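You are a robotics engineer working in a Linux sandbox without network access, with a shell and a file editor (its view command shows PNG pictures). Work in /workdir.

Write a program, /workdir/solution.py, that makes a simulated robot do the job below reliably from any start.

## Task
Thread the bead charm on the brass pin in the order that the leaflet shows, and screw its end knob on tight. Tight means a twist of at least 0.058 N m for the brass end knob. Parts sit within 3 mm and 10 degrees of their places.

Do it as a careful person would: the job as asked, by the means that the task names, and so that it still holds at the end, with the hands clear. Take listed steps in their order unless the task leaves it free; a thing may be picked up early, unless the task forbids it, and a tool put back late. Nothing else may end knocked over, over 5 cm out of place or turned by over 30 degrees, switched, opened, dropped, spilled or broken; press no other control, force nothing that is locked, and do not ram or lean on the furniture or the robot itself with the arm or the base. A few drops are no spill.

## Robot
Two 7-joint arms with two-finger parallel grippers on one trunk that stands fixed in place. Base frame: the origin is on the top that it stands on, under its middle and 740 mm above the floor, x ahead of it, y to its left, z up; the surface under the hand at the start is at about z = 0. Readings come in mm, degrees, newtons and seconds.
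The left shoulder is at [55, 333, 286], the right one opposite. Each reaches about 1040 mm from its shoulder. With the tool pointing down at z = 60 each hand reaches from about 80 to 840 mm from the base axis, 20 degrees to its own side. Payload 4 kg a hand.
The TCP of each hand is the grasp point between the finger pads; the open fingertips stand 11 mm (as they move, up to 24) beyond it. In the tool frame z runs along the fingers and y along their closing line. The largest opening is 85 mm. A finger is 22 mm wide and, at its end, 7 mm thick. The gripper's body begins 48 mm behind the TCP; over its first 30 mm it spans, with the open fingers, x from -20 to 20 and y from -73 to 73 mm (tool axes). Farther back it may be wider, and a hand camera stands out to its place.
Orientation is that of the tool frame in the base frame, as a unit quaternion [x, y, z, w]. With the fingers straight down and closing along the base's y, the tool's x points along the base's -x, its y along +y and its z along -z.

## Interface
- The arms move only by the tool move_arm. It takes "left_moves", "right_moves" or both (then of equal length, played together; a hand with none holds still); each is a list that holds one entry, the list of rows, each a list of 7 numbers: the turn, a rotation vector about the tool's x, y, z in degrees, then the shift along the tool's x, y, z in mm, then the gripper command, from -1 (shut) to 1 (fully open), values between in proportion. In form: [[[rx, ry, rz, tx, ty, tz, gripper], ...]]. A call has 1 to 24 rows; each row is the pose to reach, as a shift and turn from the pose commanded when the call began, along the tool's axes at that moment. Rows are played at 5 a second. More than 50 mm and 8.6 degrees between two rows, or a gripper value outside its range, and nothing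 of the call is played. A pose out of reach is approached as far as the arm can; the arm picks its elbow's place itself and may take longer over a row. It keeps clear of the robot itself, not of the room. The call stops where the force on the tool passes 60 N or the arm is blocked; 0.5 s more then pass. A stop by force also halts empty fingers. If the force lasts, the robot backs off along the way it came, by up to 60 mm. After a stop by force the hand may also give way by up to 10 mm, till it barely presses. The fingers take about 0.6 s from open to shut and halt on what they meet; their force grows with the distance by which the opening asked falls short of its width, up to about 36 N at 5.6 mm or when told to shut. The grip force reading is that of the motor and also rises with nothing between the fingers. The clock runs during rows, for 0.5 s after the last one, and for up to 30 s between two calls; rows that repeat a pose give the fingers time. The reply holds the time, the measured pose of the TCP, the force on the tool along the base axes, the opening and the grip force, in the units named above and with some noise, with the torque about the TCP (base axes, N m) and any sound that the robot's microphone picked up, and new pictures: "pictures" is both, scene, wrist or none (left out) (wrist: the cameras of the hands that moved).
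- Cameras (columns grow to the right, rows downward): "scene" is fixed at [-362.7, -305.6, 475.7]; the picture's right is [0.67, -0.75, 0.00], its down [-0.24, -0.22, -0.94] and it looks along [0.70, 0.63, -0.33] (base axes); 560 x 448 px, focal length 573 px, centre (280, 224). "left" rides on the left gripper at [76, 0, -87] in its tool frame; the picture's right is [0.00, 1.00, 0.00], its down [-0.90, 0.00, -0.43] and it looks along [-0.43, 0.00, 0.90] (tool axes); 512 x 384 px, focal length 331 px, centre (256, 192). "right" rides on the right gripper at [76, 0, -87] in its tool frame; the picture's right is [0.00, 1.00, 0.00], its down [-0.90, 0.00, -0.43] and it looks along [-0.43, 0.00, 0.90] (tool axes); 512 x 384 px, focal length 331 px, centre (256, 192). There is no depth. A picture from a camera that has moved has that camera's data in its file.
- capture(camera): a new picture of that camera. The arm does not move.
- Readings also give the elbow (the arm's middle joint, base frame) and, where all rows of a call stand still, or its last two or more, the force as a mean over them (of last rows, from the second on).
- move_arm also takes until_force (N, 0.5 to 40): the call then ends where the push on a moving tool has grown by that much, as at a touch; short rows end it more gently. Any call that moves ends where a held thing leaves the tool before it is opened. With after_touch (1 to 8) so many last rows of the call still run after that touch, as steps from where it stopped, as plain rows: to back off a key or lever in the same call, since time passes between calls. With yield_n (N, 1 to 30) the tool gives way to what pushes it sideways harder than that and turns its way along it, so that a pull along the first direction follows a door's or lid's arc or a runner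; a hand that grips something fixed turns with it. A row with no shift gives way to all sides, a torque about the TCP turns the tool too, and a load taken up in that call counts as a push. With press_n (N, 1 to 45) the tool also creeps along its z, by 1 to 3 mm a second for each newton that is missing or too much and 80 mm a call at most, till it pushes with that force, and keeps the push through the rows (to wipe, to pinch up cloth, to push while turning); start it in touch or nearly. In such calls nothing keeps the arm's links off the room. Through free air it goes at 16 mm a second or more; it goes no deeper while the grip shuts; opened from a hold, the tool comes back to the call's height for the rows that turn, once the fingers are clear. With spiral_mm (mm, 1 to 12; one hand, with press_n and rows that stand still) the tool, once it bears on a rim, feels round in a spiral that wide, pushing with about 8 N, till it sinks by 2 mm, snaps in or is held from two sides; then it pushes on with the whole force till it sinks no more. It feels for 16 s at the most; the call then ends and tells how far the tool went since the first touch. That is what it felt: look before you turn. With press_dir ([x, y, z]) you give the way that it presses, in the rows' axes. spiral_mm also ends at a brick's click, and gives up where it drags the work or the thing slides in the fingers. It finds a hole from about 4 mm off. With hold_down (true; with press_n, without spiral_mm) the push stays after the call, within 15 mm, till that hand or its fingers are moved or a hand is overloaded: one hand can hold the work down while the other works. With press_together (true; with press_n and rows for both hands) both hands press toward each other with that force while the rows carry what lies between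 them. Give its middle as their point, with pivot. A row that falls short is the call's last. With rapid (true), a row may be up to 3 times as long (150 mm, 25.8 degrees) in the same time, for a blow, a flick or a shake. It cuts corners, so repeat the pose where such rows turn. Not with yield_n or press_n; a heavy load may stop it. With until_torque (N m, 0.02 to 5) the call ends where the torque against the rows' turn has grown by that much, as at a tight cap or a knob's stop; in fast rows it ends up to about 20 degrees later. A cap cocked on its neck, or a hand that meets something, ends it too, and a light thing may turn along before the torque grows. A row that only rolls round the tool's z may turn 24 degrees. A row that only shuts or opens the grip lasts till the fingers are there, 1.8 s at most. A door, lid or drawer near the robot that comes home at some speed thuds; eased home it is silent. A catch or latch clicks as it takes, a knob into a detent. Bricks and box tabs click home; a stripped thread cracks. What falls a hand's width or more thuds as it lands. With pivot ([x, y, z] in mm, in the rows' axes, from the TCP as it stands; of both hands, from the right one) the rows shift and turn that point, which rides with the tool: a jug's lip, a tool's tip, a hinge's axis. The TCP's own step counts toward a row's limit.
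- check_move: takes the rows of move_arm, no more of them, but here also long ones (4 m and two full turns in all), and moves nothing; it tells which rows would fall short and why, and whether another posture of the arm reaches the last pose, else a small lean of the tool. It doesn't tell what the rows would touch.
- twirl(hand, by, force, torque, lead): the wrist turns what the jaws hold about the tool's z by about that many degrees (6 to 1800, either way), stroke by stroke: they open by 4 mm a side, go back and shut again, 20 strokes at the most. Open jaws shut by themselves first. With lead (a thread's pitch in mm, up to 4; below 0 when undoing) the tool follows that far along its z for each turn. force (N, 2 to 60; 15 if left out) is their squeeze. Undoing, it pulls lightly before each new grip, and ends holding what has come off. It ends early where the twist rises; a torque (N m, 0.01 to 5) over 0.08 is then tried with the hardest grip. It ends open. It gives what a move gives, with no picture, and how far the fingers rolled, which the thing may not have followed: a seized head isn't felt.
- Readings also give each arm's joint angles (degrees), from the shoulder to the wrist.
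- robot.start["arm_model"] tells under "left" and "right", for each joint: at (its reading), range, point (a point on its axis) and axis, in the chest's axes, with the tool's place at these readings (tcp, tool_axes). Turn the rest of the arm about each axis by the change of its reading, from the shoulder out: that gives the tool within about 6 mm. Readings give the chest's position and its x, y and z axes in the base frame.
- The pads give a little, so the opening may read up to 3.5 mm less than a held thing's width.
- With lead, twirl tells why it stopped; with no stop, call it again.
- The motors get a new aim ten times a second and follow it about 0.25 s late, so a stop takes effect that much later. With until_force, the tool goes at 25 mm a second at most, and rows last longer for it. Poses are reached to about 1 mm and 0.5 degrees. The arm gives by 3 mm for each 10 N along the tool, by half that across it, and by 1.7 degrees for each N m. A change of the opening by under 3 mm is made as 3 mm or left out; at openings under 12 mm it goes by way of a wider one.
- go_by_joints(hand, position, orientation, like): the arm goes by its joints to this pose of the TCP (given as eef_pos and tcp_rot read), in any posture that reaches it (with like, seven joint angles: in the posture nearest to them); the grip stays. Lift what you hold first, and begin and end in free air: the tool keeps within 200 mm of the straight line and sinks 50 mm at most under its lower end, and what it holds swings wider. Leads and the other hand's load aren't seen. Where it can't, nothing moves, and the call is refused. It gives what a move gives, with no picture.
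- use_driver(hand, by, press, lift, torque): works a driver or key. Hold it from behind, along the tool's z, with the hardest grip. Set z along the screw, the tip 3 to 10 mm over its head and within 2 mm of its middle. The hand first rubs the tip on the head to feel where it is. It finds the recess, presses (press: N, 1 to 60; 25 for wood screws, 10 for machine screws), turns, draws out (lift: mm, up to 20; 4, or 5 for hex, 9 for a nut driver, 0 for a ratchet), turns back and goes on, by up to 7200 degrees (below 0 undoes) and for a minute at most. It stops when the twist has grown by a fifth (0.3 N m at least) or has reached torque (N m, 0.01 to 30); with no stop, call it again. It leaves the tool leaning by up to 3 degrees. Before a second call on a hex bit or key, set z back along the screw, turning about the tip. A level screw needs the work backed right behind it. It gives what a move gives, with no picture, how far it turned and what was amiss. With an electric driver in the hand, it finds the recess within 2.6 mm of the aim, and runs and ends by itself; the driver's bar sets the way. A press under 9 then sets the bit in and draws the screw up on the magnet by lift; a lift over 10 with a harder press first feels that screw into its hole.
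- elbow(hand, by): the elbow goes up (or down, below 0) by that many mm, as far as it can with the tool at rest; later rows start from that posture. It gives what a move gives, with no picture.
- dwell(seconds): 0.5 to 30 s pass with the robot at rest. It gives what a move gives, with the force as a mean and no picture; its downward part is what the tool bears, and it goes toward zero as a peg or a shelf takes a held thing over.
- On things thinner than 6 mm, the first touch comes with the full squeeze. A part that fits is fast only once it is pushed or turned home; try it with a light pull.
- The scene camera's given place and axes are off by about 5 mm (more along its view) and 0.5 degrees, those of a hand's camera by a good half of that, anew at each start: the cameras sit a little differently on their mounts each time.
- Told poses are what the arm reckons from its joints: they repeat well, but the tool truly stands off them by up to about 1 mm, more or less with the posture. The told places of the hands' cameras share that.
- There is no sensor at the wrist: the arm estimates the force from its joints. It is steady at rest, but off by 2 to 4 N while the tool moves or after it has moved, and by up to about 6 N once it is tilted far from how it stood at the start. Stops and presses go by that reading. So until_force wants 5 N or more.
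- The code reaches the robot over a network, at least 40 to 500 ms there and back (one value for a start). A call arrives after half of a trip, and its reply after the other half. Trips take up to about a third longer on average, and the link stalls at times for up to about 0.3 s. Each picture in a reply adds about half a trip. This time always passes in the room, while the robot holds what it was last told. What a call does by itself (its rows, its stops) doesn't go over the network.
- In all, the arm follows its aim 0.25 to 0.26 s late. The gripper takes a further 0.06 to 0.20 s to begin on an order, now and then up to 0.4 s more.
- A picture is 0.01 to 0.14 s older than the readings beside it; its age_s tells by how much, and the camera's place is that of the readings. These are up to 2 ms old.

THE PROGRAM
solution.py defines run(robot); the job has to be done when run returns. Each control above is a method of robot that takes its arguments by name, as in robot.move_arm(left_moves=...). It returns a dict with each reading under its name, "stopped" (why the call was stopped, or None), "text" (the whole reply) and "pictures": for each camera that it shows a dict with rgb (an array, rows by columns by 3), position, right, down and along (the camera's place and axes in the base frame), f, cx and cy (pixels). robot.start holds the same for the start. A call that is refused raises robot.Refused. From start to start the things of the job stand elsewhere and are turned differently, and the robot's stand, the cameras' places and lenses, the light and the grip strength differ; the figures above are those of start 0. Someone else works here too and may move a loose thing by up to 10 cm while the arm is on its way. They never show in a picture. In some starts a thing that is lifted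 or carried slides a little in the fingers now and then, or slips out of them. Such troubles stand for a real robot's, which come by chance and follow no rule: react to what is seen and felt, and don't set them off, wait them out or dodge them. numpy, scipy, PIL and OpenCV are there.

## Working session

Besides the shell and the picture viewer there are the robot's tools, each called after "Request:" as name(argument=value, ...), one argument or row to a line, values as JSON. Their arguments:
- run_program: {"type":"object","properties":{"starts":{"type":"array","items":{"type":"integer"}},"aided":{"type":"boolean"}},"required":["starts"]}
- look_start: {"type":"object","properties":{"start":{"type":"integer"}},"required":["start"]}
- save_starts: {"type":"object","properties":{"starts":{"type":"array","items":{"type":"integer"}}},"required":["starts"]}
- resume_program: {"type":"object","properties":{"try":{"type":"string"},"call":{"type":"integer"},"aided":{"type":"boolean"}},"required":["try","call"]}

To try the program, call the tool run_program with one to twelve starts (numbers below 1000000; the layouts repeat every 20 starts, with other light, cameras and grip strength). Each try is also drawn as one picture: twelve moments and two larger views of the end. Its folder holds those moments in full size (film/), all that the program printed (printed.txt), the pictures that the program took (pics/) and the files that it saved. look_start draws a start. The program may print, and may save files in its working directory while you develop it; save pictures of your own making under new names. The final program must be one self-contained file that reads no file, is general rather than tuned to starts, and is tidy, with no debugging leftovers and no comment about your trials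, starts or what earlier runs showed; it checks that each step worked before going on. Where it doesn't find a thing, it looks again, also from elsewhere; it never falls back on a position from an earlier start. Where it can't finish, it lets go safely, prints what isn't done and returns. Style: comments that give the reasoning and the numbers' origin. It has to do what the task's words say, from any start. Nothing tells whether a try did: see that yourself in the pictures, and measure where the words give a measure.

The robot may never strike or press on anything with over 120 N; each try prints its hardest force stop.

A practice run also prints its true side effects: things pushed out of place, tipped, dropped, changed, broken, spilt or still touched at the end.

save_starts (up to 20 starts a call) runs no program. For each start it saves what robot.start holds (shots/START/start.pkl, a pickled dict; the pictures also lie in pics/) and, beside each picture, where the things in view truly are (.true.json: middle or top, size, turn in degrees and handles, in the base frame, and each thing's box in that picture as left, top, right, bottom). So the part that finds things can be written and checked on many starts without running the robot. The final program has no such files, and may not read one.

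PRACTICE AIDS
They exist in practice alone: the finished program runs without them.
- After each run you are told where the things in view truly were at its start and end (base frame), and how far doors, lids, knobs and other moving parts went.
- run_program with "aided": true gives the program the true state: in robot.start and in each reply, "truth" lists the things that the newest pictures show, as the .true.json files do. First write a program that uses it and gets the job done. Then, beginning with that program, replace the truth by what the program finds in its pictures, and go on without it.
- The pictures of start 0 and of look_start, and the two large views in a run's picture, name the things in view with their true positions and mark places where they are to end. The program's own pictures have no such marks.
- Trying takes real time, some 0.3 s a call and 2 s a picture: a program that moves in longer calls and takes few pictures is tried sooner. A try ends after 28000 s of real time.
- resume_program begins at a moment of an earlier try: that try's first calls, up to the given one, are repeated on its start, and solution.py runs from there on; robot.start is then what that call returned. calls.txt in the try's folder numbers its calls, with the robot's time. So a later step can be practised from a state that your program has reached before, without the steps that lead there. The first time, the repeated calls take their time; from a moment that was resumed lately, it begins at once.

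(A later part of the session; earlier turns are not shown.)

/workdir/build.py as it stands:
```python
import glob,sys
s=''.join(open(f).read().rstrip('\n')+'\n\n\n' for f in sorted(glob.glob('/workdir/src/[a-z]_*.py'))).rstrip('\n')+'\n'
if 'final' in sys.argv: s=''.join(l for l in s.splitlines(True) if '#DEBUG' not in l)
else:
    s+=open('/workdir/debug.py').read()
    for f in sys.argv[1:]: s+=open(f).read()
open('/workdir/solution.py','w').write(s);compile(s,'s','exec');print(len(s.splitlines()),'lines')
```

```bash
cd /workdir && cat src/d_sight.py
```

```text
# ----------------------------------------------------------------------------- the parts
# A colour is (log brightness, log red/green, log blue/green), each against the grey bench in
# the same picture, which takes out the camera's exposure and cast. Sizes and colours are
# those of the kit's parts as the hand cameras measure them.

Kind = namedtuple("Kind", "name radius height shape colour")
BEADS = [
    Kind("turquoise bead", 9.0, 16, "round", (-0.40, -0.88, 0.02)),
    Kind("china bead", 8.0, 20, "barrel", (0.15, 0.02, 0.0)),
    Kind("agate bead", 11.5, 21, "round", (-0.77, 1.10, -0.09)),
    Kind("walnut bead", 10.5, 18, "cut", (-0.78, 0.29, -0.22)),
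    Kind("jade bead", 10.5, 19, "round", (-0.53, -0.57, -0.60)),
    Kind("amber bead", 10.0, 18, "cut", (-0.27, 0.25, -1.15)),
    Kind("obsidian bead", 8.5, 15, "round", (-1.29, 0.03, 0.02)),
    Kind("quartz bead", 8.0, 20, "barrel", (0.10, 0.38, 0.12)),
    Kind("glass bead", 10.5, 19, "round", (-0.54, -0.36, 0.78)),
    Kind("amethyst bead", 9.0, 16, "round", (-0.40, 0.43, 0.70)),
]
KNOB = Kind("end knob", 8.0, 17, "knob", (-0.57, 0.23, -0.83))
WOOD, HOLDER = (0.20, 0.12, -0.22), (-0.62, 0.26, -0.17)

# A part as seen: axis is its bore (on the knob it points to the dome).
# An outline that lies on clear edges scores 0.6 to 0.8, and a dark bore adds up to 0.3.
Part = namedtuple("Part", "kind centre axis score")
FAINT, CLEAR = 0.42, 0.62


def ring(n):
    a = np.linspace(0, 2 * np.pi, n, endpoint=False)
    return np.c_[np.cos(a), np.sin(a)]


def across(axes):
    """Two unit vectors at right angles to each axis and to each other."""
    first = unit(np.cross(axes, np.where(np.abs(axes[..., :1]) < 0.8, [1.0, 0, 0], [0, 1.0, 0])))
    return np.stack([first, np.cross(axes, first)], -2)


def surface(kind, axes):
    """Points on a part's surface, from its centre, for each of these axes."""
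    h = np.array([-1, -0.85, -0.7, -0.28, 0, 0.28, 0.4, 0.7, 0.85, 0.95, 1])
    r = {"round": np.sqrt(np.abs(1 - (h * kind.height / 2 / kind.radius) ** 2)),
         "barrel": 1 - 0.33 * h ** 2,
         "cut": np.interp(np.abs(h), [0.28, 1], [0.98, 0.46]),
         # A chamfered foot, a fluted band and a dome.
         "knob": np.interp(h, [-1, -0.7, 0.4, 0.7, 0.85, 0.95, 1], [0.64, 0.98, 0.99, 0.82, 0.62, 0.38, 0.1])}
    rings = (ring(20) @ across(axes))[:, None] * (kind.radius * r[kind.shape])[:, None, None]
    return (rings + axes[:, None, None] * (h * kind.height / 2)[:, None, None]).reshape(len(axes), -1, 3)


def rest_height(kind, axis):
    """How high a part's centre is over the surface that it lies on."""
    return -surface(kind, axis[None])[0, :, 2].min()


def mismatch(colours, colour):
    """Distance from a known colour, in units of its spread: shade changes the brightness by
    about 0.3, and the tint by a fifth of itself."""
    spread = 0.06 + 0.22 * np.hypot(*colour[1:])
    return np.linalg.norm((colours - np.float32(colour)) / np.float32([0.3, spread, spread]), axis=-1)


def contrast(a, b):
    """Difference of two colours; tint counts for more than brightness, as shadows lack it."""
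    return np.linalg.norm((a - b) * np.float32([1, 1.5, 1.5]), axis=-1)


# ----------------------------------------------------------------------------- pictures

def sample(image, pixels):
    """The image at these (column, row) places, interpolated; any shape of array."""
    flat = pixels.reshape(-1, 2).astype(np.float32)
    padded = np.pad(flat, ((0, -len(flat) % 1024), (0, 0))).reshape(-1, 1024, 2)
    values = cv2.remap(image, padded, None, cv2.INTER_LINEAR, borderMode=cv2.BORDER_REPLICATE)
    return values.reshape(-1, *image.shape[2:])[:len(flat)].reshape(*pixels.shape[:-1], *image.shape[2:])


def lattice(*ranges):
    return np.stack(np.meshgrid(*ranges, indexing="ij"), -1)


class View:
    """A hand camera's picture with its geometry, corrected for how the camera truly sits."""

    def __init__(self, picture, arm):
        self.tcp, self.frame = arm.tcp, arm.frame
        self.eye = np.array(picture["position"], float) + arm.frame @ arm.camera_shift
        self.axes = np.array([picture["right"], picture["down"], picture["along"]], float).T
        self.f, self.middle = picture["f"], np.array([picture["cx"], picture["cy"]]) - 0.5
        rgb = np.log(cv2.GaussianBlur(picture["rgb"].astype(np.float32), (0, 0), 0.6) + 8)
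        colours = np.stack([rgb.mean(2), rgb[..., 0] - rgb[..., 1], rgb[..., 2] - rgb[..., 1]], -1)
        self.clear = np.ones(rgb.shape[:2], np.float32)     # 0 where the own fingers are
        for low, high in hand_boxes(arm.width)[:3]:
            for side in (-1, 1):
                corners = lattice(*zip(low, high)).reshape(-1, 3) * [1, side, 1]
                hull = cv2.convexHull(np.int32(self.pixel(arm.tcp + corners @ arm.frame.T)))
                cv2.fillConvexPoly(self.clear, hull, 0.0)
        # Bench, wall and paper are all grey; wood differs by over 0.3 between red and blue.
        grey = (self.clear > 0) & (np.abs(colours[..., 1] - colours[..., 2] - 0.05) < 0.2)
        self.colours = colours - np.median(colours[grey] if grey.any() else colours[0], axis=0)
        self.turn(arm.camera_turn)

    def turn(self, by):
        """Turn the camera about the TCP, which leaves the fingers where they are in the picture."""
        turn = Rotation.from_rotvec(self.frame @ by).as_matrix()
        self.eye, self.axes = self.tcp + turn @ (self.eye - self.tcp), turn @ self.axes

    def pixel(self, points):
        local = (points - self.eye) @ self.axes
        return self.middle + self.f * local[..., :2] / np.maximum(local[..., 2:], 1.0)

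    def rays(self, pixels):
        return unit(np.c_[(pixels - self.middle) / self.f, np.ones(len(pixels))] @ self.axes.T)

    def level(self, point, z):
        """Where the line of sight through a point is at height z."""
        return self.eye + (point - self.eye) * (z - self.eye[2]) / (point[2] - self.eye[2])

    def look(self, points):
        """The colours at these points, and whether each is in view."""
        pixels = self.pixel(points)
        inside = ((pixels > 1) & (pixels < 2 * self.middle - 1)).all(-1)
        return sample(self.colours, pixels), inside & (sample(self.clear, pixels) > 0.5)


def camera_shift(view):
    """Where the camera truly sits, against its told place, in the tool frame. Its mount is off
    by some millimetres, but the open fingers are in each picture: shift the camera till their
    edges fall where the picture has them."""
    # Edges of one finger in the tool frame, y from the pad's face: from, to, the lighter side.
    edges = np.array([[(-10.8, 0, 5), (-10.8, 0, -18), (0, -1, 0)],
                      [(-5, 0, 10.85), (6, 0, 10.85), (0, -1, 0)],
                      [(11, 1.45, 5), (11, 1.45, -23), (0, 1, 0)],
                      [(11, 2.5, -26.5), (11, 6.3, -26.5), (0, 0, 1)],
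                      [(11, 6.65, 2), (11, 6.65, -23), (0, -1, 0)]])
    edges[:, :2, 1] += 42.6
    edges = np.r_[edges, edges * [1, -1, 1]] @ view.frame.T
    points = view.tcp + np.linspace(edges[:, 0], edges[:, 1], 10)
    pixels = view.pixel(points)
    normal = unit(pixels[-1] - pixels[0])[:, ::-1] * [1, -1]
    normal *= np.sign(((view.pixel(points[0] + edges[:, 2]) - pixels[0]) * normal).sum(1))[:, None]
    light, offset = np.ascontiguousarray(view.colours[..., 0]), np.zeros(3)
    for step, n, width in ((1, 9, 2), (0.4, 3, 1), (0.15, 3, 1), (0.05, 3, 1)):
        tries = offset + step * lattice(*[np.arange(-n, n + 1)] * 3).reshape(-1, 3)
        pixels = view.pixel(points - (tries @ view.frame.T)[:, None, None])
        rise = sample(light, pixels + width * normal) - sample(light, pixels - width * normal)
        score = np.tanh(rise / 0.7).mean((1, 2))
        offset = tries[score.argmax()]
    return offset if score.max() > 0.35 else None


def camera_turn(views, sightings):
    """How the camera is turned on its mount, in radians about the tool's axes: a turn puts
    a part at different places when the hand looks at it from different sides."""
    rows, gaps = [np.eye(3) * 120], [np.zeros(3)]       # 0.5 degrees weigh as much as 1 mm
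    for (a, seen_a), (b, seen_b) in combinations(zip(views, sightings), 2):
        for name in seen_a.keys() & seen_b.keys():
            moves = []
            for view, centre in ((a, seen_a[name].centre), (b, seen_b[name].centre)):
                move, sight = np.cross(view.frame.T, centre - view.tcp), centre - view.eye
                moves.append((move - move[:, 2:] * sight / sight[2]).T)
            gap = seen_b[name].centre - seen_a[name].centre
            if np.linalg.norm(gap) < 10:
                rows.append(moves[0] - moves[1])
                gaps.append(gap)
    return np.linalg.lstsq(np.concatenate(rows), np.concatenate(gaps), rcond=None)[0]


def meet(first, a, second, b):
    """The point that two views see in the directions of a and b."""
    rays = unit(np.array([a - first.eye, b - second.eye]))
    reach = np.linalg.lstsq(np.c_[rays[0], -rays[1]], second.eye - first.eye, rcond=None)[0]
    return (first.eye + reach[0] * rays[0] + second.eye + reach[1] * rays[1]) / 2


def hole_marks(view, kind, centre, axes):
    """For each axis, pixels in the bore and on the flat end round it, and whether they show.
    The bore is 4 to 5 mm wide and begins 1 mm down its countersink; the knob's is in its foot."""
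    facing = axes @ unit(view.eye - centre)
    sign = -np.ones(len(axes)) if kind is KNOB else np.sign(facing)
    hole, rim = (view.pixel(centre + (sign[:, None] * axes)[:, None] * (kind.height / 2 - depth)
                            + r * ring(8) @ across(axes)) for depth, r in ((1, 1.4), (0, 4.2)))
    return hole, rim, sign * facing > 0.35


def fluting(view, centres, axes):
    """How well the knob's band shows its flutes: there the light changes round it, not along it."""
    normals = (ring(36) @ across(axes))[:, None]
    points = centres[:, None, None] + KNOB.radius * normals + axes[:, None, None] * np.arange(-5, 3.0)[:, None, None]
    round_, along = (np.abs(view.look(points + d)[0] - view.look(points - d)[0])[..., 0]
                     for d in (0.5 * np.cross(axes[:, None, None], normals), 0.5 * axes[:, None, None]))
    shown = (normals * unit(view.eye - centres)[:, None, None]).sum(-1) > 0.35
    return (shown * (round_ - along) / (round_ + along + 0.05)).mean((1, 2))


def fit_each(view, kind, centre, axes, reach, marks):
    """Shift a part's outline across the line of sight, by up to reach mm, till it lies on the
    picture's edges. Returns a centre and a score for each axis; with marks, holes and flutes count."""
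    sight, distance = unit(centre - view.eye), np.linalg.norm(centre - view.eye)
    plane, per_pixel, ways = across(sight), distance / view.f, ring(40)
    # The outline of a convex body from its extent in each direction, in the plane through it.
    points = surface(kind, axes)
    extent = ((points @ plane.T * (distance / (distance + points @ sight))[..., None]) @ ways.T).max(1)
    radii = extent[:, None, :] / np.maximum(ways @ ways.T, 0.01)
    outline, normals = radii.min(2)[..., None] * ways @ plane, ways[radii.argmin(2)] @ plane
    inner, outer = (view.pixel(centre + outline + s * per_pixel * normals) for s in (-1.2, 1.2))
    hole, rim, shown = hole_marks(view, kind, centre, axes)
    shifts = np.zeros((len(axes), 1, 2))
    for step, n in ((1, int(reach / per_pixel) + 1), (0.25, 3)):
        tries = shifts + step * lattice(*[np.arange(-n, n + 1)] * 2).reshape(-1, 1, 1, 2)
        edge = contrast(sample(view.colours, tries + inner), sample(view.colours, tries + outer))
        score = (edge / (edge + 0.3)).mean(2)
        if marks:
            # A glint must not pass for a light rim, so the rim counts by its second darkest pixel.
            dark = (np.sort(sample(view.colours, tries + rim)[..., 0], 2)[..., 1]
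                    - sample(view.colours, tries + hole)[..., 0].mean(2))
            score += 0.3 * np.tanh(dark / 0.7) * shown
        shifts = tries[score.argmax(0), range(len(axes))]
    centres = view.eye + distance * view.rays(view.pixel(centre) + shifts[:, 0])
    return centres, score.max(0) + (fluting(view, centres, axes) if marks and kind is KNOB else 0)


def fit(view, kind, centre, axis, reach, marks=False):
    centres, scores = fit_each(view, kind, centre, axis[None], reach, marks)
    return Part(kind, centres[0], axis, float(scores[0]))


def colour_of(view, part):
    """A part's colour, from a ring between its bore and its outline."""
    spots = np.concatenate([ring(12) * part.kind.radius * r for r in (0.5, 0.7)])
    return np.median(view.look(part.centre + spots @ across(unit(part.centre - view.eye)))[0], axis=0)


def judged(view, part):
    """The part with its score lowered for a colour that is unlike its kind's."""
    return part._replace(score=part.score - 0.04 * mismatch(colour_of(view, part), part.kind.colour) ** 2)


def lie_of(kind, looks):
    """A part with the axis that best fits all these close looks, each (view, rough centre)."""
    def best_of(axes):
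        fits = [fit_each(view, kind, centre, axes, 1.5, True) for view, centre in looks]
        scores = np.mean([score for _, score in fits], axis=0)
        k = scores.argmax()
        return Part(kind, fits[-1][0][k], axes[k], float(scores[k]))

    # After a fall a part may rest at any angle: steps of 12 degrees, then of 3. A bead's ends are alike.
    tilts = np.radians(np.arange(6, 180 if kind is KNOB else 91, 12))
    best = best_of(np.concatenate([np.c_[ring(n) * np.sin(t), np.full(n, np.cos(t))]
                                   for t in tilts for n in [int(30 * np.sin(t))]]))
    best = best_of(unit(best.axis + 0.05 * lattice(range(-3, 4), range(-3, 4)).reshape(-1, 2) @ across(best.axis)))
    if kind is not KNOB and best.axis[2] < 0:
        best = best._replace(axis=-best.axis)
    # Less than 14 degrees of tilt is within the flat end, where it would settle upright.
    standing = best_of(UP[None])
    return standing if best.axis[2] > 0.97 or best.score < standing.score + 0.02 else best


# ----------------------------------------------------------------------------- the bench from above

# The bench is mapped at 1 mm a cell, as far as the left arm reaches: x down the rows, y across.
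MAP = lattice(np.arange(0.0, 720), np.arange(-280.0, 800))


def from_above(view, z):
    return view.look(np.dstack([MAP, np.full(MAP.shape[:2], float(z))]))


def share(views, z, colour, within):
    """For each cell of the map, the share of the views that see this colour there."""
    maps = [from_above(view, z) for view in views]
    votes = sum(seen * (mismatch(colours, colour) < within) for colours, seen in maps)
    return np.float32(votes / np.maximum(sum(seen for _, seen in maps), 1))


def find_holder(views):
    """The middle of the pin's holder: a dark brown patch of 48 by 97 mm with none round it."""
    brown = share(views, 15, HOLDER, 2.0)
    inner, outer = cv2.blur(brown, (93, 48)), cv2.blur(brown, (113, 68))
    score = 2 * inner - outer * (113 * 68) / (93 * 48)
    return MAP[np.unravel_index(score.argmax(), score.shape)] if score.max() > 0.55 else None


def find_boards(views):
    """The light wooden boards, as (middle, sides, turn) of their rectangles."""
    wood = np.uint8(share(views, BOARD_TOP, WOOD, 1.3) >= 0.5)
    wood = cv2.morphologyEx(wood, cv2.MORPH_OPEN, np.ones((5, 5), np.uint8))
    wood = cv2.morphologyEx(wood, cv2.MORPH_CLOSE, np.ones((9, 9), np.uint8))
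    outlines = cv2.findContours(wood, cv2.RETR_EXTERNAL, cv2.CHAIN_APPROX_SIMPLE)[0]
    return [cv2.minAreaRect(np.float32(MAP[o[:, 0, 1], o[:, 0, 0]]))
            for o in outlines if cv2.contourArea(o) > 6000]


def find_wall(views, pin):
    """The y of the bench's left edge, which shows as a dark seam under the wall."""
    ys = pin[1] + np.arange(120.0, 420)
    points = lattice(pin[0] + np.arange(-140.0, 160, 4), ys, [0.0])[:, :, 0]
    seam, count = np.zeros(len(ys)), np.zeros(len(ys))
    for view in views:
        (left, a), (here, b), (right, c) = (view.look(points + [0, dy, 0]) for dy in (12, 0, -12))
        dip = np.clip(np.minimum(left, right)[..., 0] - here[..., 0], -0.15, 0.15)
        seam, count = seam + (dip * (a & b & c)).sum(0), count + (a & b & c).sum(0)
    seam /= np.maximum(count, 30)
    return ys[seam.argmax()] if seam.max() > 0.04 else None


def find_leaflet(views, pin):
    """The leaflet's foot, as its x abreast of the pin and its slant: the straight line ahead
    at which the bench gives way to lighter, untinted paper."""
    xs, slants, ys = pin[0] + np.arange(90.0, 320), np.arange(-0.15, 0.151, 0.01), np.arange(-150.0, 90, 5)
    x, slant, y = np.moveaxis(lattice(xs, slants, ys), -1, 0)
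    points = np.stack([x + slant * y, pin[1] + y, 0 * x], -1)
    rise, count = 0, 0
    for view in views:
        (bench, a), (paper, b) = view.look(points - [3, 0, 0]), view.look(points + [3, 0, 0])
        step = np.clip(paper[..., 0] - bench[..., 0], 0, 0.5) * (np.hypot(paper[..., 1], paper[..., 2]) < 0.12)
        rise, count = rise + (step * (a & b)).sum(2), count + (a & b).sum(2)
    rise = rise / np.maximum(count, 20)
    # The lines printed on the leaflet make such steps too, so take the first strong one.
    first = np.argmax(rise.max(1) > 0.7 * rise.max())
    k, s = np.unravel_index(rise[first:first + 5].argmax(), (5, len(slants)))
    return (xs[first + k], slants[s]) if rise.max() > 0.15 else None


def read_leaflet(view, bench):
    """The beads from the eye upward, as the leaflet's bottom panel draws the finished charm."""
    # The page up to 110 mm from its foot, at 2 cells to the mm.
    up, y = np.moveaxis(lattice(np.arange(-10, 110, 0.5), bench.pin[1] + np.arange(-250, 260, 0.5)), -1, 0)
    z = up / np.hypot(1, LEAFLET_RUN)
    page, seen = view.look(np.stack([bench.leaflet_x(y, z), y, z], -1))
    paper = cv2.GaussianBlur(cv2.dilate(cv2.blur(page[..., 0], (5, 5)), np.ones((1, 41), np.uint8)), (0, 0), 3)
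    ink = np.uint8(seen & (paper - page[..., 0] > 0.55))
    # The charm is a bar of about 9 by 73 mm. Drop the panels' thin lines, bridge a white bead.
    ink = cv2.morphologyEx(ink, cv2.MORPH_OPEN, np.ones((4, 4), np.uint8))
    gaps = cv2.morphologyEx(ink, cv2.MORPH_OPEN, np.ones((1, 36), np.uint8))
    ink = cv2.morphologyEx(ink - gaps, cv2.MORPH_CLOSE, np.ones((7, 3), np.uint8))
    bars = cv2.morphologyEx(ink, cv2.MORPH_CLOSE, np.ones((23, 5), np.uint8))
    for bar in cv2.findContours(bars, cv2.RETR_EXTERNAL, cv2.CHAIN_APPROX_NONE)[0]:
        left, foot, width, height = cv2.boundingRect(bar)
        whole_view = foot > 6 and seen[foot - 6:foot + height + 6, left:left + width].all()
        if not (125 < height < 165 and 12 < width < 36 and whole_view):
            continue
        rows, columns = np.nonzero(bars[foot:foot + height, left:left + width])
        # The charm runs from its eye, at z = 8, to the knob's top; beads begin at the collar.
        zs = np.arange(COLLAR_TOP, CHARM_TOP)
        along = (zs + 0.5 - 8) / (CHARM_TOP - 8) * height - 0.5
        line = np.c_[left + np.polyval(np.polyfit(rows, columns, 1), along), foot + along]
        beside = np.median(np.r_[sample(page, line + [24, 0]), sample(page, line - [24, 0])], axis=0)
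        # The paper is 0.4 lighter than the bench, and print has 0.7 of the real tint.
        colours = (sample(page, line) - beside + [0.4, 0, 0]) / [1, 0.7, 0.7]
        costs = [[kind.height * float(mismatch(colours[top + 4:top + kind.height - 4].mean(0), kind.colour))
                  for top in range(len(zs) - kind.height + 1)] for kind in BEADS]
        # The cheapest order for each set of beads, built up a bead at a time.
        strings, whole = {frozenset(): (0.0, 0, [])}, []
        while strings:
            longer = {}
            for used, (cost, top, order) in strings.items():
                if abs(COLLAR_TOP + top + KNOB.height - CHARM_TOP) <= 3:
                    whole.append((cost / top, order))
                for kind, own in zip(BEADS, costs):
                    if kind not in used and top < len(own):
                        new = (cost + own[top], top + kind.height, order + [kind])
                        longer[used | {kind}] = min(new, longer.get(used | {kind}, new))
            strings = longer
        cost, order = min(whole)
        note('cost', cost, sorted(whole)[1][0], height, width)  #DEBUG
        if cost < 1.3:
            return tuple(order)
    return None


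def find_parts(view, bench):
    """The loose parts in a view, by name."""
    colours, seen = from_above(view, 10)
    # A part differs from its surroundings on all sides (but two: it may touch its like).
    disc = cv2.getStructuringElement(cv2.MORPH_ELLIPSE, (13, 13)).astype(np.float32)
    inside, around = cv2.filter2D(colours, -1, disc / disc.sum()), cv2.blur(colours, (4, 4))
    blob = np.sort([contrast(inside, np.roll(around, shift, (0, 1)))
                    for shift in np.int32(np.round(15 * ring(12)))], axis=0)[2]
    blob *= cv2.erode(np.uint8(seen), np.ones((17, 17), np.uint8))
    peaks = (blob > 0.1) & (blob == cv2.dilate(blob, np.ones((9, 9), np.uint8)))
    found = {}
    for xy, colour in zip(MAP[peaks], inside[peaks]):
        starts = [bench.settle(view, Part(kind, np.append(xy, 10.0), UP, 0)) for kind in BEADS + [KNOB]
                  if mismatch(colour, kind.colour) < 3.5]
        fits = [judged(view, fit(view, p.kind, p.centre, UP, 4, p.kind is not KNOB))
                for p in starts if bench.may_lie(view, p.centre, 5)]
        for best in sorted(fits, key=lambda p: -p.score)[:1]:
            rival = found[best.kind.name].score if best.kind.name in found else FAINT
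            if best.score > rival and not bench.is_disproved(best) and bench.may_lie(view, best.centre, -2):
                found[best.kind.name] = bench.settle(view, best)
    return found


def find_tip(view, guess):
    """The pin's tip, within 8 mm of the guess: where a thin upright stripe ends."""
    sight = unit(guess - view.eye)
    side = unit(np.cross(UP, sight))
    up = np.cross(sight, side)
    offsets = lattice(np.arange(-18, 10, 0.25), np.arange(-8, 8.1, 0.25))
    points = guess + offsets @ np.array([up, side])
    here, left, right = (view.look(points + d * side)[0] for d in (0, -3.8, 3.8))
    stripe = np.minimum(np.minimum(contrast(here, left), contrast(here, right)), 0.9)
    # The pin is 3.8 mm wide: average over 3 mm across, and over 8 mm below and 2 mm above.
    stripe = cv2.blur(stripe, (13, 1))
    sums = np.cumsum(stripe, axis=0)
    score = (sums[32:-8] - sums[:-40]) / 32 - (sums[40:] - sums[32:-8]) / 8
    row, column = np.unravel_index(score.argmax(), score.shape)
    if score[row, column] < 0.25:
        return None
    # The stripe ends at the far rim of the tip's flat, which is 1.3 mm from its middle.
    return points[row + 32, column] - up * 1.3 * abs(sight[2])
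```

```bash
cd /workdir && python3 build.py
```

```text
1472 lines
```

Request:
run_program(
  starts=[26,21,23,27],
  aided=true,
)

```text
start 26: the program ran to its end; ended at 700 s after 247 calls; force stops 0; side effects: none; picture: runs/020_start26/film.png
truly, at the start (base frame, mm): large turquoise bead middle [186.0, 305.0, 8.0], turned -14.0 degrees; large china bead middle [242.0, 354.0, 10.0], turned -146.0 degrees; large agate bead middle [175.0, 431.0, 11.0], turned -81.0 degrees; large walnut bead middle [323.0, 497.0, 9.0], turned 135.0 degrees; large jade bead middle [342.0, 233.0, 10.0], turned 82.0 degrees; large amber bead middle [401.0, 113.0, 9.0], turned 146.0 degrees; large obsidian bead middle [305.0, 244.0, 7.0], turned -177.0 degrees; brass end knob middle [429.0, 292.0, 8.0], turned 99.0 degrees; bobbin spindle middle [265.0, -86.0, 47.0], turned -90.0 degrees; crank handle middle [265.0, -132.0, 40.0], turned -90.0 degrees; drive wheel middle [371.0, -132.0, 26.0], turned -90.0 degrees; bead board middle [280.0, 148.0, 8.0], turned -90.0 degrees; spooler parts board middle [305.0, -132.0, 12.0], turned -90.0 degrees; large quartz bead middle [228.0, 174.0, 21.0], turned -90.0 degrees; bare white bobbin middle [265.0, -178.0, 33.0], turned -90.0 degrees; large amethyst bead middle [332.0, 444.0, 19.0], turned -90.0 degrees
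truly, at the end (base frame, mm): large turquoise bead middle [270.0, 283.0, 37.0], turned 149.0 degrees; large china bead middle [271.0, 283.0, 55.0], turned -126.0 degrees; large agate bead middle [270.0, 283.0, 76.0], turned -10.0 degrees; large walnut bead middle [270.0, 283.0, 95.0], turned -64.0 degrees; large jade bead middle [271.0, 283.0, 114.0], turned -137.0 degrees; large amber bead middle [271.0, 283.0, 132.0], turned 149.0 degrees; large obsidian bead middle [271.0, 283.0, 149.0], turned -84.0 degrees; brass end knob middle [270.0, 283.0, 165.0], turned 49.0 degrees; leaflet middle [565.0, 270.0, 133.0], turned -93.0 degrees; brass bead pin middle [270.0, 283.0, 86.0], turned -90.0 degrees; bead board middle [280.0, 148.0, 8.0], turned -90.0 degrees; drive wheel middle [371.0, -132.0, 26.0], turned -90.0 degrees; leaflet middle [569.0, -387.0, 133.0], turned -90.0 degrees; large quartz bead middle [228.0, 174.0, 21.0], turned -90.0 degrees; spooler parts board middle [305.0, -132.0, 12.0], turned -90.0 degrees; large amethyst bead middle [332.0, 444.0, 19.0], turned -90.0 degrees
The leaflet shows: turquoise bead, china bead, agate bead, walnut bead, jade bead, amber bead, obsidian bead, end knob
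The charm is threaded and its knob is tight.

start 21: the program ran to its end; ended at 571 s after 230 calls; force stops 0; side effects: none; picture: runs/020_start21/film.png
truly, at the start (base frame, mm): large turquoise bead middle [278.0, 126.0, 19.0], turned 140.0 degrees; large china bead middle [315.0, 451.0, 10.0], turned -76.0 degrees; large agate bead middle [476.0, 147.0, 11.0], turned 32.0 degrees; large walnut bead middle [333.0, 405.0, 21.0], turned 50.0 degrees; large jade bead middle [414.0, 184.0, 10.0], turned 85.0 degrees; large amber bead middle [230.0, 234.0, 9.0], turned 179.0 degrees; large obsidian bead middle [300.0, 297.0, 7.0], turned 150.0 degrees; brass end knob middle [433.0, 113.0, 8.0], turned 41.0 degrees; brass bead pin middle [320.0, 233.0, 86.0], turned -90.0 degrees; bead board middle [275.0, 66.0, 8.0], turned -59.0 degrees; large amethyst bead middle [382.0, 394.0, 19.0], turned -90.0 degrees; large quartz bead middle [217.0, 61.0, 21.0], turned -59.0 degrees; large glass bead middle [278.0, 342.0, 21.0], turned -90.0 degrees; bead board middle [330.0, 368.0, 8.0], turned -90.0 degrees; bobbin spindle middle [315.0, -136.0, 47.0], turned -90.0 degrees; crank handle middle [315.0, -182.0, 40.0], turned -90.0 degrees
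truly, at the end (base frame, mm): large turquoise bead middle [321.0, 233.0, 37.0], turned -70.0 degrees; large china bead middle [320.0, 233.0, 55.0], turned 87.0 degrees; large agate bead middle [321.0, 233.0, 76.0], turned 26.0 degrees; large walnut bead middle [321.0, 233.0, 95.0], turned -135.0 degrees; large jade bead middle [321.0, 233.0, 114.0], turned 85.0 degrees; large amber bead middle [320.0, 233.0, 132.0], turned 9.0 degrees; large obsidian bead middle [320.0, 233.0, 149.0], turned 152.0 degrees; brass end knob middle [320.0, 233.0, 165.0], turned 3.0 degrees; brass bead pin middle [320.0, 233.0, 86.0], turned -88.0 degrees; leaflet middle [628.0, 242.0, 133.0], turned -90.0 degrees; drive wheel middle [421.0, -182.0, 26.0], turned -90.0 degrees; spooler parts board middle [355.0, -182.0, 12.0], turned -90.0 degrees; large amethyst bead middle [382.0, 394.0, 19.0], turned -90.0 degrees; large glass bead middle [278.0, 342.0, 21.0], turned -90.0 degrees; bead board middle [330.0, 368.0, 8.0], turned -90.0 degrees; bead board middle [275.0, 66.0, 8.0], turned -59.0 degrees
The leaflet shows: turquoise bead, china bead, agate bead, walnut bead, jade bead, amber bead, obsidian bead, end knob
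The charm is threaded and its knob is tight.

start 23: the program ran to its end; ended at 652 s after 253 calls; force stops 0; side effects: none; picture: runs/020_start23/film.png
truly, at the start (base frame, mm): large turquoise bead middle [326.0, 62.0, 19.0], turned -174.0 degrees; large china bead middle [375.0, 341.0, 21.0], turned -177.0 degrees; large agate bead middle [202.0, 104.0, 11.0], turned 72.0 degrees; large walnut bead middle [258.0, 436.0, 9.0], turned 1.0 degrees; large jade bead middle [465.0, 162.0, 10.0], turned 147.0 degrees; large amber bead middle [365.0, 239.0, 9.0], turned -19.0 degrees; large obsidian bead middle [467.0, 325.0, 7.0], turned -106.0 degrees; brass end knob middle [195.0, 200.0, 8.0], turned -154.0 degrees; brass bead pin middle [320.0, 233.0, 86.0], turned -90.0 degrees; large glass bead middle [258.0, 334.0, 21.0], turned -87.0 degrees; large amethyst bead middle [359.0, 391.0, 19.0], turned -87.0 degrees; bead board middle [309.0, 363.0, 8.0], turned -87.0 degrees; bobbin spindle middle [315.0, -136.0, 47.0], turned -90.0 degrees; bead board middle [339.0, 75.0, 8.0], turned -92.0 degrees; crank handle middle [315.0, -182.0, 40.0], turned -90.0 degrees; large quartz bead middle [288.0, 103.0, 21.0], turned -92.0 degrees
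truly, at the end (base frame, mm): large turquoise bead middle [319.0, 233.0, 37.0], turned -31.0 degrees; large china bead middle [320.0, 233.0, 55.0], turned -103.0 degrees; large agate bead middle [320.0, 233.0, 76.0], turned -109.0 degrees; large walnut bead middle [320.0, 233.0, 95.0], turned 156.0 degrees; large jade bead middle [320.0, 233.0, 114.0], turned 150.0 degrees; large amber bead middle [320.0, 233.0, 132.0], turned 71.0 degrees; large obsidian bead middle [320.0, 233.0, 149.0], turned -104.0 degrees; brass end knob middle [320.0, 233.0, 165.0], turned -76.0 degrees; leaflet middle [617.0, 155.0, 133.0], turned -89.0 degrees; brass bead pin middle [320.0, 233.0, 86.0], turned -88.0 degrees; drive wheel middle [421.0, -182.0, 26.0], turned -90.0 degrees; large quartz bead middle [288.0, 103.0, 21.0], turned -92.0 degrees; bead board middle [339.0, 75.0, 8.0], turned -92.0 degrees; bobbin spindle middle [315.0, -136.0, 47.0], turned -90.0 degrees; spooler parts board middle [355.0, -182.0, 12.0], turned -90.0 degrees; large amethyst bead middle [359.0, 391.0, 19.0], turned -87.0 degrees
The leaflet shows: turquoise bead, china bead, agate bead, walnut bead, jade bead, amber bead, obsidian bead, end knob
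The charm is threaded and its knob is tight.

start 27: the program ran to its end; ended at 670 s after 248 calls; force stops 0; side effects: none; picture: runs/020_start27/film.png
truly, at the start (base frame, mm): large turquoise bead middle [339.0, -23.0, 8.0], turned 139.0 degrees; large china bead middle [444.0, 178.0, 10.0], turned 78.0 degrees; large agate bead middle [186.0, 264.0, 11.0], turned -123.0 degrees; large walnut bead middle [227.0, 319.0, 9.0], turned -153.0 degrees; large jade bead middle [222.0, 72.0, 10.0], turned -63.0 degrees; large amber bead middle [466.0, 69.0, 9.0], turned -99.0 degrees; large obsidian bead middle [368.0, 218.0, 7.0], turned 173.0 degrees; brass end knob middle [194.0, -24.0, 8.0], turned -50.0 degrees; large glass bead middle [278.0, 292.0, 21.0], turned -90.0 degrees; large amethyst bead middle [382.0, 344.0, 19.0], turned -90.0 degrees; brass bead pin middle [320.0, 183.0, 86.0], turned -90.0 degrees; bead board middle [330.0, 318.0, 8.0], turned -90.0 degrees; large quartz bead middle [301.0, 82.0, 21.0], turned -92.0 degrees; bead board middle [352.0, 54.0, 8.0], turned -92.0 degrees; leaflet middle [623.0, 180.0, 133.0], turned -92.0 degrees; bobbin spindle middle [315.0, -186.0, 47.0], turned -90.0 degrees
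truly, at the end (base frame, mm): large turquoise bead middle [320.0, 182.0, 37.0], turned -38.0 degrees; large china bead middle [320.0, 182.0, 55.0], turned 106.0 degrees; large agate bead middle [321.0, 183.0, 76.0], turned -7.0 degrees; large walnut bead middle [320.0, 182.0, 95.0], turned -83.0 degrees; large jade bead middle [321.0, 183.0, 114.0], turned 131.0 degrees; large amber bead middle [320.0, 183.0, 132.0], turned -138.0 degrees; large obsidian bead middle [320.0, 183.0, 149.0], turned -99.0 degrees; brass end knob middle [320.0, 183.0, 165.0], turned 117.0 degrees; brass bead pin middle [320.0, 183.0, 86.0], turned -89.0 degrees; leaflet middle [623.0, 180.0, 133.0], turned -92.0 degrees; crank handle middle [315.0, -232.0, 40.0], turned -90.0 degrees; drive wheel middle [421.0, -232.0, 26.0], turned -90.0 degrees; large amethyst bead middle [382.0, 344.0, 19.0], turned -90.0 degrees; bobbin spindle middle [315.0, -186.0, 47.0], turned -90.0 degrees; large quartz bead middle [301.0, 82.0, 21.0], turned -92.0 degrees; bare white bobbin middle [315.0, -278.0, 33.0], turned -90.0 degrees
The leaflet shows: turquoise bead, china bead, agate bead, walnut bead, jade bead, amber bead, obsidian bead, end knob
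The charm is threaded and its knob is tight.
```

```bash
cd /workdir; for s in 26 21 23 27; do echo "== $s"; grep -E "RETRY|ELBOW|SWING|search|heard|twist|release|left the tool|cpu|cost" runs/020_start$s/notes.txt | cut -c1-220; done
```

```text
== 26
[59] cost 0.76 1.03 141 19
[59] cost 1.10 1.21 136 18
[149] release [220.73  10.26  29.3  250.    20.  ]
[383] release [231.64  11.    28.54 180.    10.  ]
[666] #236 twirl: fingers rolled: 71.0 | stopped: the twist at the wrist rose to the torque asked for [270.1, 282.6, 183.0] 24.8
[681] #238 twirl: fingers rolled: 2.0 | stopped: the twist at the wrist rose to the torque asked for [270.1, 282.5, 182.4] 24.8
[700] cpu 66.057753253
== 21
[51] cost 0.69 0.98 142 20
[51] cost 0.62 0.94 140 20
[541] #219 twirl: fingers rolled: 70.0 | stopped: the twist at the wrist rose to the torque asked for [320.8, 231.8, 182.0] 24.9
[556] #221 twirl: fingers rolled: 2.0 | stopped: the twist at the wrist rose to the torque asked for [320.4, 231.4, 181.8] 24.9
[571] cpu 57.021803946
== 23
[52] cost 0.99 1.21 139 18
[52] cost 0.99 1.23 136 18
[182] search [<agate [150.9 156.7  10.5]  s=0.98>] 2 0
[385] release [200.1  -35.31  29.02 160.    15.  ]
[621] #242 twirl: fingers rolled: 71.0 | stopped: the twist at the wrist rose to the torque asked for [320.2, 232.5, 182.6] 25.3
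[636] #244 twirl: fingers rolled: 9.0 | stopped: the twist at the wrist rose to the torque asked for [319.9, 232.2, 182.3] 25.3
[652] cpu 74.003927864
== 27
[55] cost 0.55 0.85 142 21
[55] cost 0.69 0.97 140 20
[641] #237 twirl: fingers rolled: 2.0 | stopped: the twist at the wrist rose to the torque asked for [319.5, 184.4, 182.5] 25.2
[655] #239 twirl: fingers rolled: 11.0 | stopped: the twist at the wrist rose to the torque asked for [319.8, 184.5, 182.6] 25.2
[670] cpu 68.355332431
```

Request:
run_program(
  starts=[28,30,31,32,33,34],
  aided=true,
)

```text
start 28: the program ran to its end; ended at 557 s after 225 calls; force stops 0; side effects: none; picture: runs/021_start28/film.png
truly, at the start (base frame, mm): large turquoise bead middle [409.0, 267.0, 8.0], turned 16.0 degrees; large china bead middle [268.0, 483.0, 21.0], turned -55.0 degrees; large agate bead middle [437.0, 130.0, 11.0], turned 158.0 degrees; large walnut bead middle [471.0, 313.0, 9.0], turned 93.0 degrees; large jade bead middle [461.0, 260.0, 10.0], turned 97.0 degrees; large amber bead middle [230.0, 103.0, 9.0], turned 136.0 degrees; large obsidian bead middle [207.0, 368.0, 7.0], turned -35.0 degrees; brass end knob middle [456.0, 389.0, 8.0], turned 45.0 degrees; bobbin spindle middle [315.0, -86.0, 47.0], turned -90.0 degrees; large amethyst bead middle [380.0, 467.0, 19.0], turned -96.0 degrees; crank handle middle [315.0, -132.0, 40.0], turned -90.0 degrees; bead board middle [330.0, 148.0, 8.0], turned -90.0 degrees; brass bead pin middle [320.0, 283.0, 86.0], turned -90.0 degrees; bead board middle [326.0, 446.0, 8.0], turned -96.0 degrees; large quartz bead middle [278.0, 174.0, 21.0], turned -90.0 degrees; large glass bead middle [271.0, 426.0, 21.0], turned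 -96.0 degrees
truly, at the end (base frame, mm): large turquoise bead middle [321.0, 283.0, 37.0], turned -166.0 degrees; large china bead middle [320.0, 283.0, 55.0], turned 94.0 degrees; large agate bead middle [320.0, 283.0, 76.0], turned -134.0 degrees; large walnut bead middle [320.0, 283.0, 95.0], turned 99.0 degrees; large jade bead middle [321.0, 283.0, 114.0], turned 98.0 degrees; large amber bead middle [321.0, 283.0, 132.0], turned -133.0 degrees; large obsidian bead middle [321.0, 283.0, 149.0], turned 10.0 degrees; brass end knob middle [320.0, 283.0, 165.0], turned 2.0 degrees; leaflet middle [627.0, 252.0, 133.0], turned -90.0 degrees; brass bead pin middle [320.0, 283.0, 86.0], turned -89.0 degrees; bead board middle [330.0, 148.0, 8.0], turned -90.0 degrees; large quartz bead middle [278.0, 174.0, 21.0], turned -90.0 degrees; drive wheel middle [421.0, -132.0, 26.0], turned -90.0 degrees; bobbin spindle middle [315.0, -86.0, 47.0], turned -90.0 degrees; spooler parts board middle [355.0, -132.0, 12.0], turned -90.0 degrees; leaflet middle [619.0, -387.0, 133.0], turned -90.0 degrees
The leaflet shows: turquoise bead, china bead, agate bead, walnut bead, jade bead, amber bead, obsidian bead, end knob
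The charm is threaded and its knob is tight.

start 30: the program ran to its end; ended at 637 s after 262 calls; force stops 0; side effects: none; picture: runs/021_start30/film.png
truly, at the start (base frame, mm): large turquoise bead middle [213.0, 135.0, 8.0], turned -42.0 degrees; large china bead middle [297.0, 249.0, 10.0], turned -98.0 degrees; large agate bead middle [429.0, 114.0, 11.0], turned 33.0 degrees; large walnut bead middle [420.0, 239.0, 9.0], turned -158.0 degrees; large jade bead middle [382.0, 413.0, 10.0], turned 74.0 degrees; large amber bead middle [327.0, -54.0, 9.0], turned 12.0 degrees; large obsidian bead middle [470.0, 124.0, 7.0], turned -69.0 degrees; brass end knob middle [358.0, 165.0, 8.0], turned -52.0 degrees; large glass bead middle [278.0, 292.0, 21.0], turned -90.0 degrees; brass bead pin middle [320.0, 183.0, 86.0], turned -90.0 degrees; bead board middle [330.0, 48.0, 8.0], turned -90.0 degrees; large quartz bead middle [278.0, 74.0, 21.0], turned -90.0 degrees; large amethyst bead middle [382.0, 344.0, 19.0], turned -90.0 degrees; bead board middle [330.0, 318.0, 8.0], turned -90.0 degrees; leaflet middle [600.0, 185.0, 133.0], turned -88.0 degrees; bobbin spindle middle [315.0, -186.0, 47.0], turned -90.0 degrees
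truly, at the end (base frame, mm): large turquoise bead middle [320.0, 183.0, 37.0], turned 135.0 degrees; large china bead middle [320.0, 183.0, 55.0], turned -81.0 degrees; large agate bead middle [320.0, 183.0, 76.0], turned 63.0 degrees; large walnut bead middle [320.0, 183.0, 95.0], turned -155.0 degrees; large jade bead middle [320.0, 184.0, 114.0], turned -117.0 degrees; large amber bead middle [320.0, 183.0, 132.0], turned 14.0 degrees; large obsidian bead middle [320.0, 183.0, 149.0], turned -16.0 degrees; brass end knob middle [320.0, 183.0, 165.0], turned 5.0 degrees; leaflet middle [600.0, 185.0, 133.0], turned -88.0 degrees; brass bead pin middle [320.0, 183.0, 86.0], turned -89.0 degrees; drive wheel middle [421.0, -232.0, 26.0], turned -90.0 degrees; large amethyst bead middle [382.0, 344.0, 19.0], turned -90.0 degrees; bobbin spindle middle [315.0, -186.0, 47.0], turned -90.0 degrees; bead board middle [330.0, 318.0, 8.0], turned -90.0 degrees; large glass bead middle [278.0, 292.0, 21.0], turned -90.0 degrees; spooler parts board middle [355.0, -232.0, 12.0], turned -90.0 degrees
The leaflet shows: turquoise bead, china bead, agate bead, walnut bead, jade bead, amber bead, obsidian bead, end knob
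end knob: the left arm did not get through: stopped in row 1 (left hand): the held thing left the tool; the commanded pose is now the measured one
The charm is threaded and its knob is tight.

start 31: the program ran to its end; ended at 947 s after 454 calls; force stops 0; side effects: none; picture: runs/021_start31/film.png
truly, at the start (base frame, mm): large turquoise bead middle [296.0, -28.0, 8.0], turned -21.0 degrees; large china bead middle [371.0, 428.0, 10.0], turned -108.0 degrees; large agate bead middle [405.0, 225.0, 11.0], turned 72.0 degrees; large walnut bead middle [477.0, 231.0, 9.0], turned -22.0 degrees; large jade bead middle [195.0, 322.0, 10.0], turned -33.0 degrees; large amber bead middle [433.0, 159.0, 9.0], turned 23.0 degrees; large obsidian bead middle [308.0, 327.0, 7.0], turned -136.0 degrees; brass end knob middle [219.0, -53.0, 8.0], turned -126.0 degrees; brass bead pin middle [320.0, 183.0, 86.0], turned -90.0 degrees; bead board middle [330.0, 48.0, 8.0], turned -90.0 degrees; large quartz bead middle [278.0, 74.0, 21.0], turned -90.0 degrees; large glass bead middle [349.0, 324.0, 21.0], turned -101.0 degrees; leaflet middle [612.0, 149.0, 133.0], turned -89.0 degrees; bead board middle [405.0, 339.0, 8.0], turned -101.0 degrees; large amethyst bead middle [461.0, 354.0, 19.0], turned -101.0 degrees; bobbin spindle middle [315.0, -186.0, 47.0], turned -90.0 degrees
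truly, at the end (base frame, mm): large turquoise bead middle [320.0, 183.0, 37.0], turned 147.0 degrees; large china bead middle [320.0, 184.0, 55.0], turned 32.0 degrees; large agate bead middle [320.0, 183.0, 76.0], turned 81.0 degrees; large walnut bead middle [320.0, 183.0, 95.0], turned 28.0 degrees; large jade bead middle [320.0, 183.0, 114.0], turned 37.0 degrees; large amber bead middle [320.0, 183.0, 132.0], turned -16.0 degrees; large obsidian bead middle [320.0, 183.0, 149.0], turned -38.0 degrees; brass end knob middle [320.0, 183.0, 165.0], turned -133.0 degrees; leaflet middle [612.0, 149.0, 133.0], turned -89.0 degrees; brass bead pin middle [320.0, 183.0, 86.0], turned -90.0 degrees; crank handle middle [315.0, -232.0, 40.0], turned -90.0 degrees; large glass bead middle [349.0, 324.0, 21.0], turned -101.0 degrees; drive wheel middle [421.0, -232.0, 26.0], turned -90.0 degrees; large amethyst bead middle [461.0, 354.0, 19.0], turned -101.0 degrees; bobbin spindle middle [315.0, -186.0, 47.0], turned -90.0 degrees; bead board middle [405.0, 339.0, 8.0], turned -101.0 degrees
The leaflet shows: turquoise bead, china bead, agate bead, walnut bead, jade bead, amber bead, obsidian bead, end knob
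china bead: it cannot be lined up with the pin
china bead: it cannot be lined up with the pin
china bead: it cannot be lined up with the pin
china bead: it cannot be lined up with the pin
china bead: it cannot be lined up with the pin
china bead: it cannot be lined up with the pin
amber bead: the left arm did not get through: stopped in row 1 (left hand): the held thing left the tool; the commanded pose is now the measured one
The charm is threaded and its knob is tight.

start 32: the program ran to its end; ended at 606 s after 235 calls; force stops 0; side effects: none; picture: runs/021_start32/film.png
truly, at the start (base frame, mm): large turquoise bead middle [374.0, 143.0, 8.0], turned -139.0 degrees; large china bead middle [447.0, 61.0, 10.0], turned 44.0 degrees; large agate bead middle [461.0, 319.0, 11.0], turned -85.0 degrees; large walnut bead middle [370.0, -31.0, 9.0], turned -163.0 degrees; large jade bead middle [258.0, 135.0, 10.0], turned -35.0 degrees; large amber bead middle [224.0, -18.0, 9.0], turned 24.0 degrees; large obsidian bead middle [476.0, 220.0, 7.0], turned -1.0 degrees; brass end knob middle [237.0, 221.0, 8.0], turned 2.0 degrees; bead board middle [330.0, 48.0, 8.0], turned -90.0 degrees; brass bead pin middle [320.0, 183.0, 86.0], turned -90.0 degrees; large quartz bead middle [278.0, 74.0, 21.0], turned -90.0 degrees; large glass bead middle [278.0, 292.0, 21.0], turned -90.0 degrees; bobbin spindle middle [315.0, -186.0, 47.0], turned -90.0 degrees; bead board middle [330.0, 318.0, 8.0], turned -90.0 degrees; leaflet middle [614.0, 208.0, 133.0], turned -86.0 degrees; crank handle middle [315.0, -232.0, 40.0], turned -90.0 degrees
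truly, at the end (base frame, mm): large turquoise bead middle [320.0, 183.0, 37.0], turned -49.0 degrees; large china bead middle [320.0, 183.0, 55.0], turned 67.0 degrees; large agate bead middle [320.0, 183.0, 76.0], turned -78.0 degrees; large walnut bead middle [320.0, 183.0, 95.0], turned -165.0 degrees; large jade bead middle [320.0, 182.0, 114.0], turned 145.0 degrees; large amber bead middle [320.0, 182.0, 132.0], turned 45.0 degrees; large obsidian bead middle [320.0, 182.0, 149.0], turned -3.0 degrees; brass end knob middle [320.0, 183.0, 165.0], turned -59.0 degrees; leaflet middle [614.0, 208.0, 133.0], turned -86.0 degrees; brass bead pin middle [320.0, 183.0, 86.0], turned -90.0 degrees; drive wheel middle [421.0, -232.0, 26.0], turned -90.0 degrees; large amethyst bead middle [382.0, 344.0, 19.0], turned -90.0 degrees; bobbin spindle middle [315.0, -186.0, 47.0], turned -90.0 degrees; bead board middle [330.0, 318.0, 8.0], turned -90.0 degrees; large glass bead middle [278.0, 292.0, 21.0], turned -90.0 degrees; spooler parts board middle [355.0, -232.0, 12.0], turned -90.0 degrees
The leaflet shows: turquoise bead, china bead, agate bead, walnut bead, jade bead, amber bead, obsidian bead, end knob
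The charm is threaded and its knob is tight.

start 33: the program ran to its end; ended at 654 s after 255 calls; force stops 0; side effects: none; picture: runs/021_start33/film.png
truly, at the start (base frame, mm): large turquoise bead middle [210.0, 184.0, 8.0], turned -104.0 degrees; large china bead middle [461.0, 82.0, 10.0], turned -163.0 degrees; large agate bead middle [461.0, 262.0, 11.0], turned 101.0 degrees; large walnut bead middle [243.0, 258.0, 9.0], turned 104.0 degrees; large jade bead middle [399.0, 372.0, 21.0], turned 93.0 degrees; large amber bead middle [296.0, 5.0, 9.0], turned 167.0 degrees; large obsidian bead middle [386.0, 176.0, 7.0], turned 50.0 degrees; brass end knob middle [458.0, 143.0, 8.0], turned 138.0 degrees; bead board middle [330.0, 98.0, 8.0], turned -90.0 degrees; large quartz bead middle [278.0, 124.0, 21.0], turned -90.0 degrees; brass bead pin middle [320.0, 233.0, 86.0], turned -90.0 degrees; bobbin spindle middle [315.0, -136.0, 47.0], turned -90.0 degrees; large glass bead middle [305.0, 374.0, 21.0], turned -90.0 degrees; crank handle middle [315.0, -182.0, 40.0], turned -90.0 degrees; bead board middle [357.0, 400.0, 8.0], turned -90.0 degrees; large amethyst bead middle [409.0, 426.0, 19.0], turned -90.0 degrees
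truly, at the end (base frame, mm): large turquoise bead middle [321.0, 233.0, 37.0], turned 82.0 degrees; large china bead middle [321.0, 233.0, 55.0], turned -172.0 degrees; large agate bead middle [321.0, 233.0, 76.0], turned 96.0 degrees; large walnut bead middle [321.0, 233.0, 95.0], turned -49.0 degrees; large jade bead middle [320.0, 232.0, 114.0], turned 140.0 degrees; large amber bead middle [320.0, 232.0, 132.0], turned 166.0 degrees; large obsidian bead middle [320.0, 233.0, 149.0], turned 46.0 degrees; brass end knob middle [320.0, 233.0, 165.0], turned 93.0 degrees; leaflet middle [616.0, 199.0, 133.0], turned -90.0 degrees; brass bead pin middle [320.0, 233.0, 86.0], turned -91.0 degrees; bead board middle [330.0, 98.0, 8.0], turned -90.0 degrees; large quartz bead middle [278.0, 124.0, 21.0], turned -90.0 degrees; spooler parts board middle [355.0, -182.0, 12.0], turned -90.0 degrees; large glass bead middle [305.0, 374.0, 21.0], turned -90.0 degrees; large amethyst bead middle [409.0, 426.0, 19.0], turned -90.0 degrees; bead board middle [357.0, 400.0, 8.0], turned -90.0 degrees
The leaflet shows: turquoise bead, china bead, agate bead, walnut bead, jade bead, amber bead, obsidian bead, end knob
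china bead: it cannot be lined up with the pin
The charm is threaded and its knob is tight.

start 34: the program ran to its end; ended at 606 s after 228 calls; force stops 0; side effects: none; picture: runs/021_start34/film.png
truly, at the start (base frame, mm): large turquoise bead middle [185.0, 64.0, 8.0], turned -74.0 degrees; large china bead middle [271.0, 422.0, 10.0], turned 18.0 degrees; large agate bead middle [438.0, 54.0, 11.0], turned -31.0 degrees; large walnut bead middle [458.0, 298.0, 9.0], turned 82.0 degrees; large jade bead middle [159.0, 346.0, 10.0], turned 43.0 degrees; large amber bead middle [358.0, -69.0, 9.0], turned 171.0 degrees; large obsidian bead middle [360.0, 215.0, 7.0], turned -133.0 degrees; brass end knob middle [270.0, 24.0, 19.0], turned 126.0 degrees; bead board middle [319.0, 40.0, 8.0], turned -88.0 degrees; large quartz bead middle [266.0, 64.0, 21.0], turned -88.0 degrees; brass bead pin middle [320.0, 183.0, 86.0], turned -90.0 degrees; bobbin spindle middle [315.0, -186.0, 47.0], turned -90.0 degrees; leaflet middle [592.0, 169.0, 133.0], turned -90.0 degrees; crank handle middle [315.0, -232.0, 40.0], turned -90.0 degrees; large amethyst bead middle [315.0, 335.0, 19.0], turned -98.0 degrees; drive wheel middle [421.0, -232.0, 26.0], turned -90.0 degrees
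truly, at the end (base frame, mm): large turquoise bead middle [320.0, 183.0, 37.0], turned -15.0 degrees; large china bead middle [320.0, 183.0, 55.0], turned -171.0 degrees; large agate bead middle [320.0, 183.0, 76.0], turned -27.0 degrees; large walnut bead middle [320.0, 183.0, 95.0], turned 45.0 degrees; large jade bead middle [320.0, 183.0, 114.0], turned 164.0 degrees; large amber bead middle [320.0, 183.0, 132.0], turned 171.0 degrees; large obsidian bead middle [320.0, 183.0, 149.0], turned -62.0 degrees; brass end knob middle [320.0, 183.0, 165.0], turned 78.0 degrees; leaflet middle [592.0, 169.0, 133.0], turned -90.0 degrees; brass bead pin middle [320.0, 183.0, 86.0], turned -90.0 degrees; drive wheel middle [421.0, -232.0, 26.0], turned -90.0 degrees; bobbin spindle middle [315.0, -186.0, 47.0], turned -90.0 degrees; large amethyst bead middle [315.0, 335.0, 19.0], turned -98.0 degrees; spooler parts board middle [355.0, -232.0, 12.0], turned -90.0 degrees; bead board middle [319.0, 40.0, 8.0], turned -88.0 degrees; large quartz bead middle [266.0, 64.0, 21.0], turned -88.0 degrees
The leaflet shows: turquoise bead, china bead, agate bead, walnut bead, jade bead, amber bead, obsidian bead, end knob
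The charm is threaded and its knob is tight.
```

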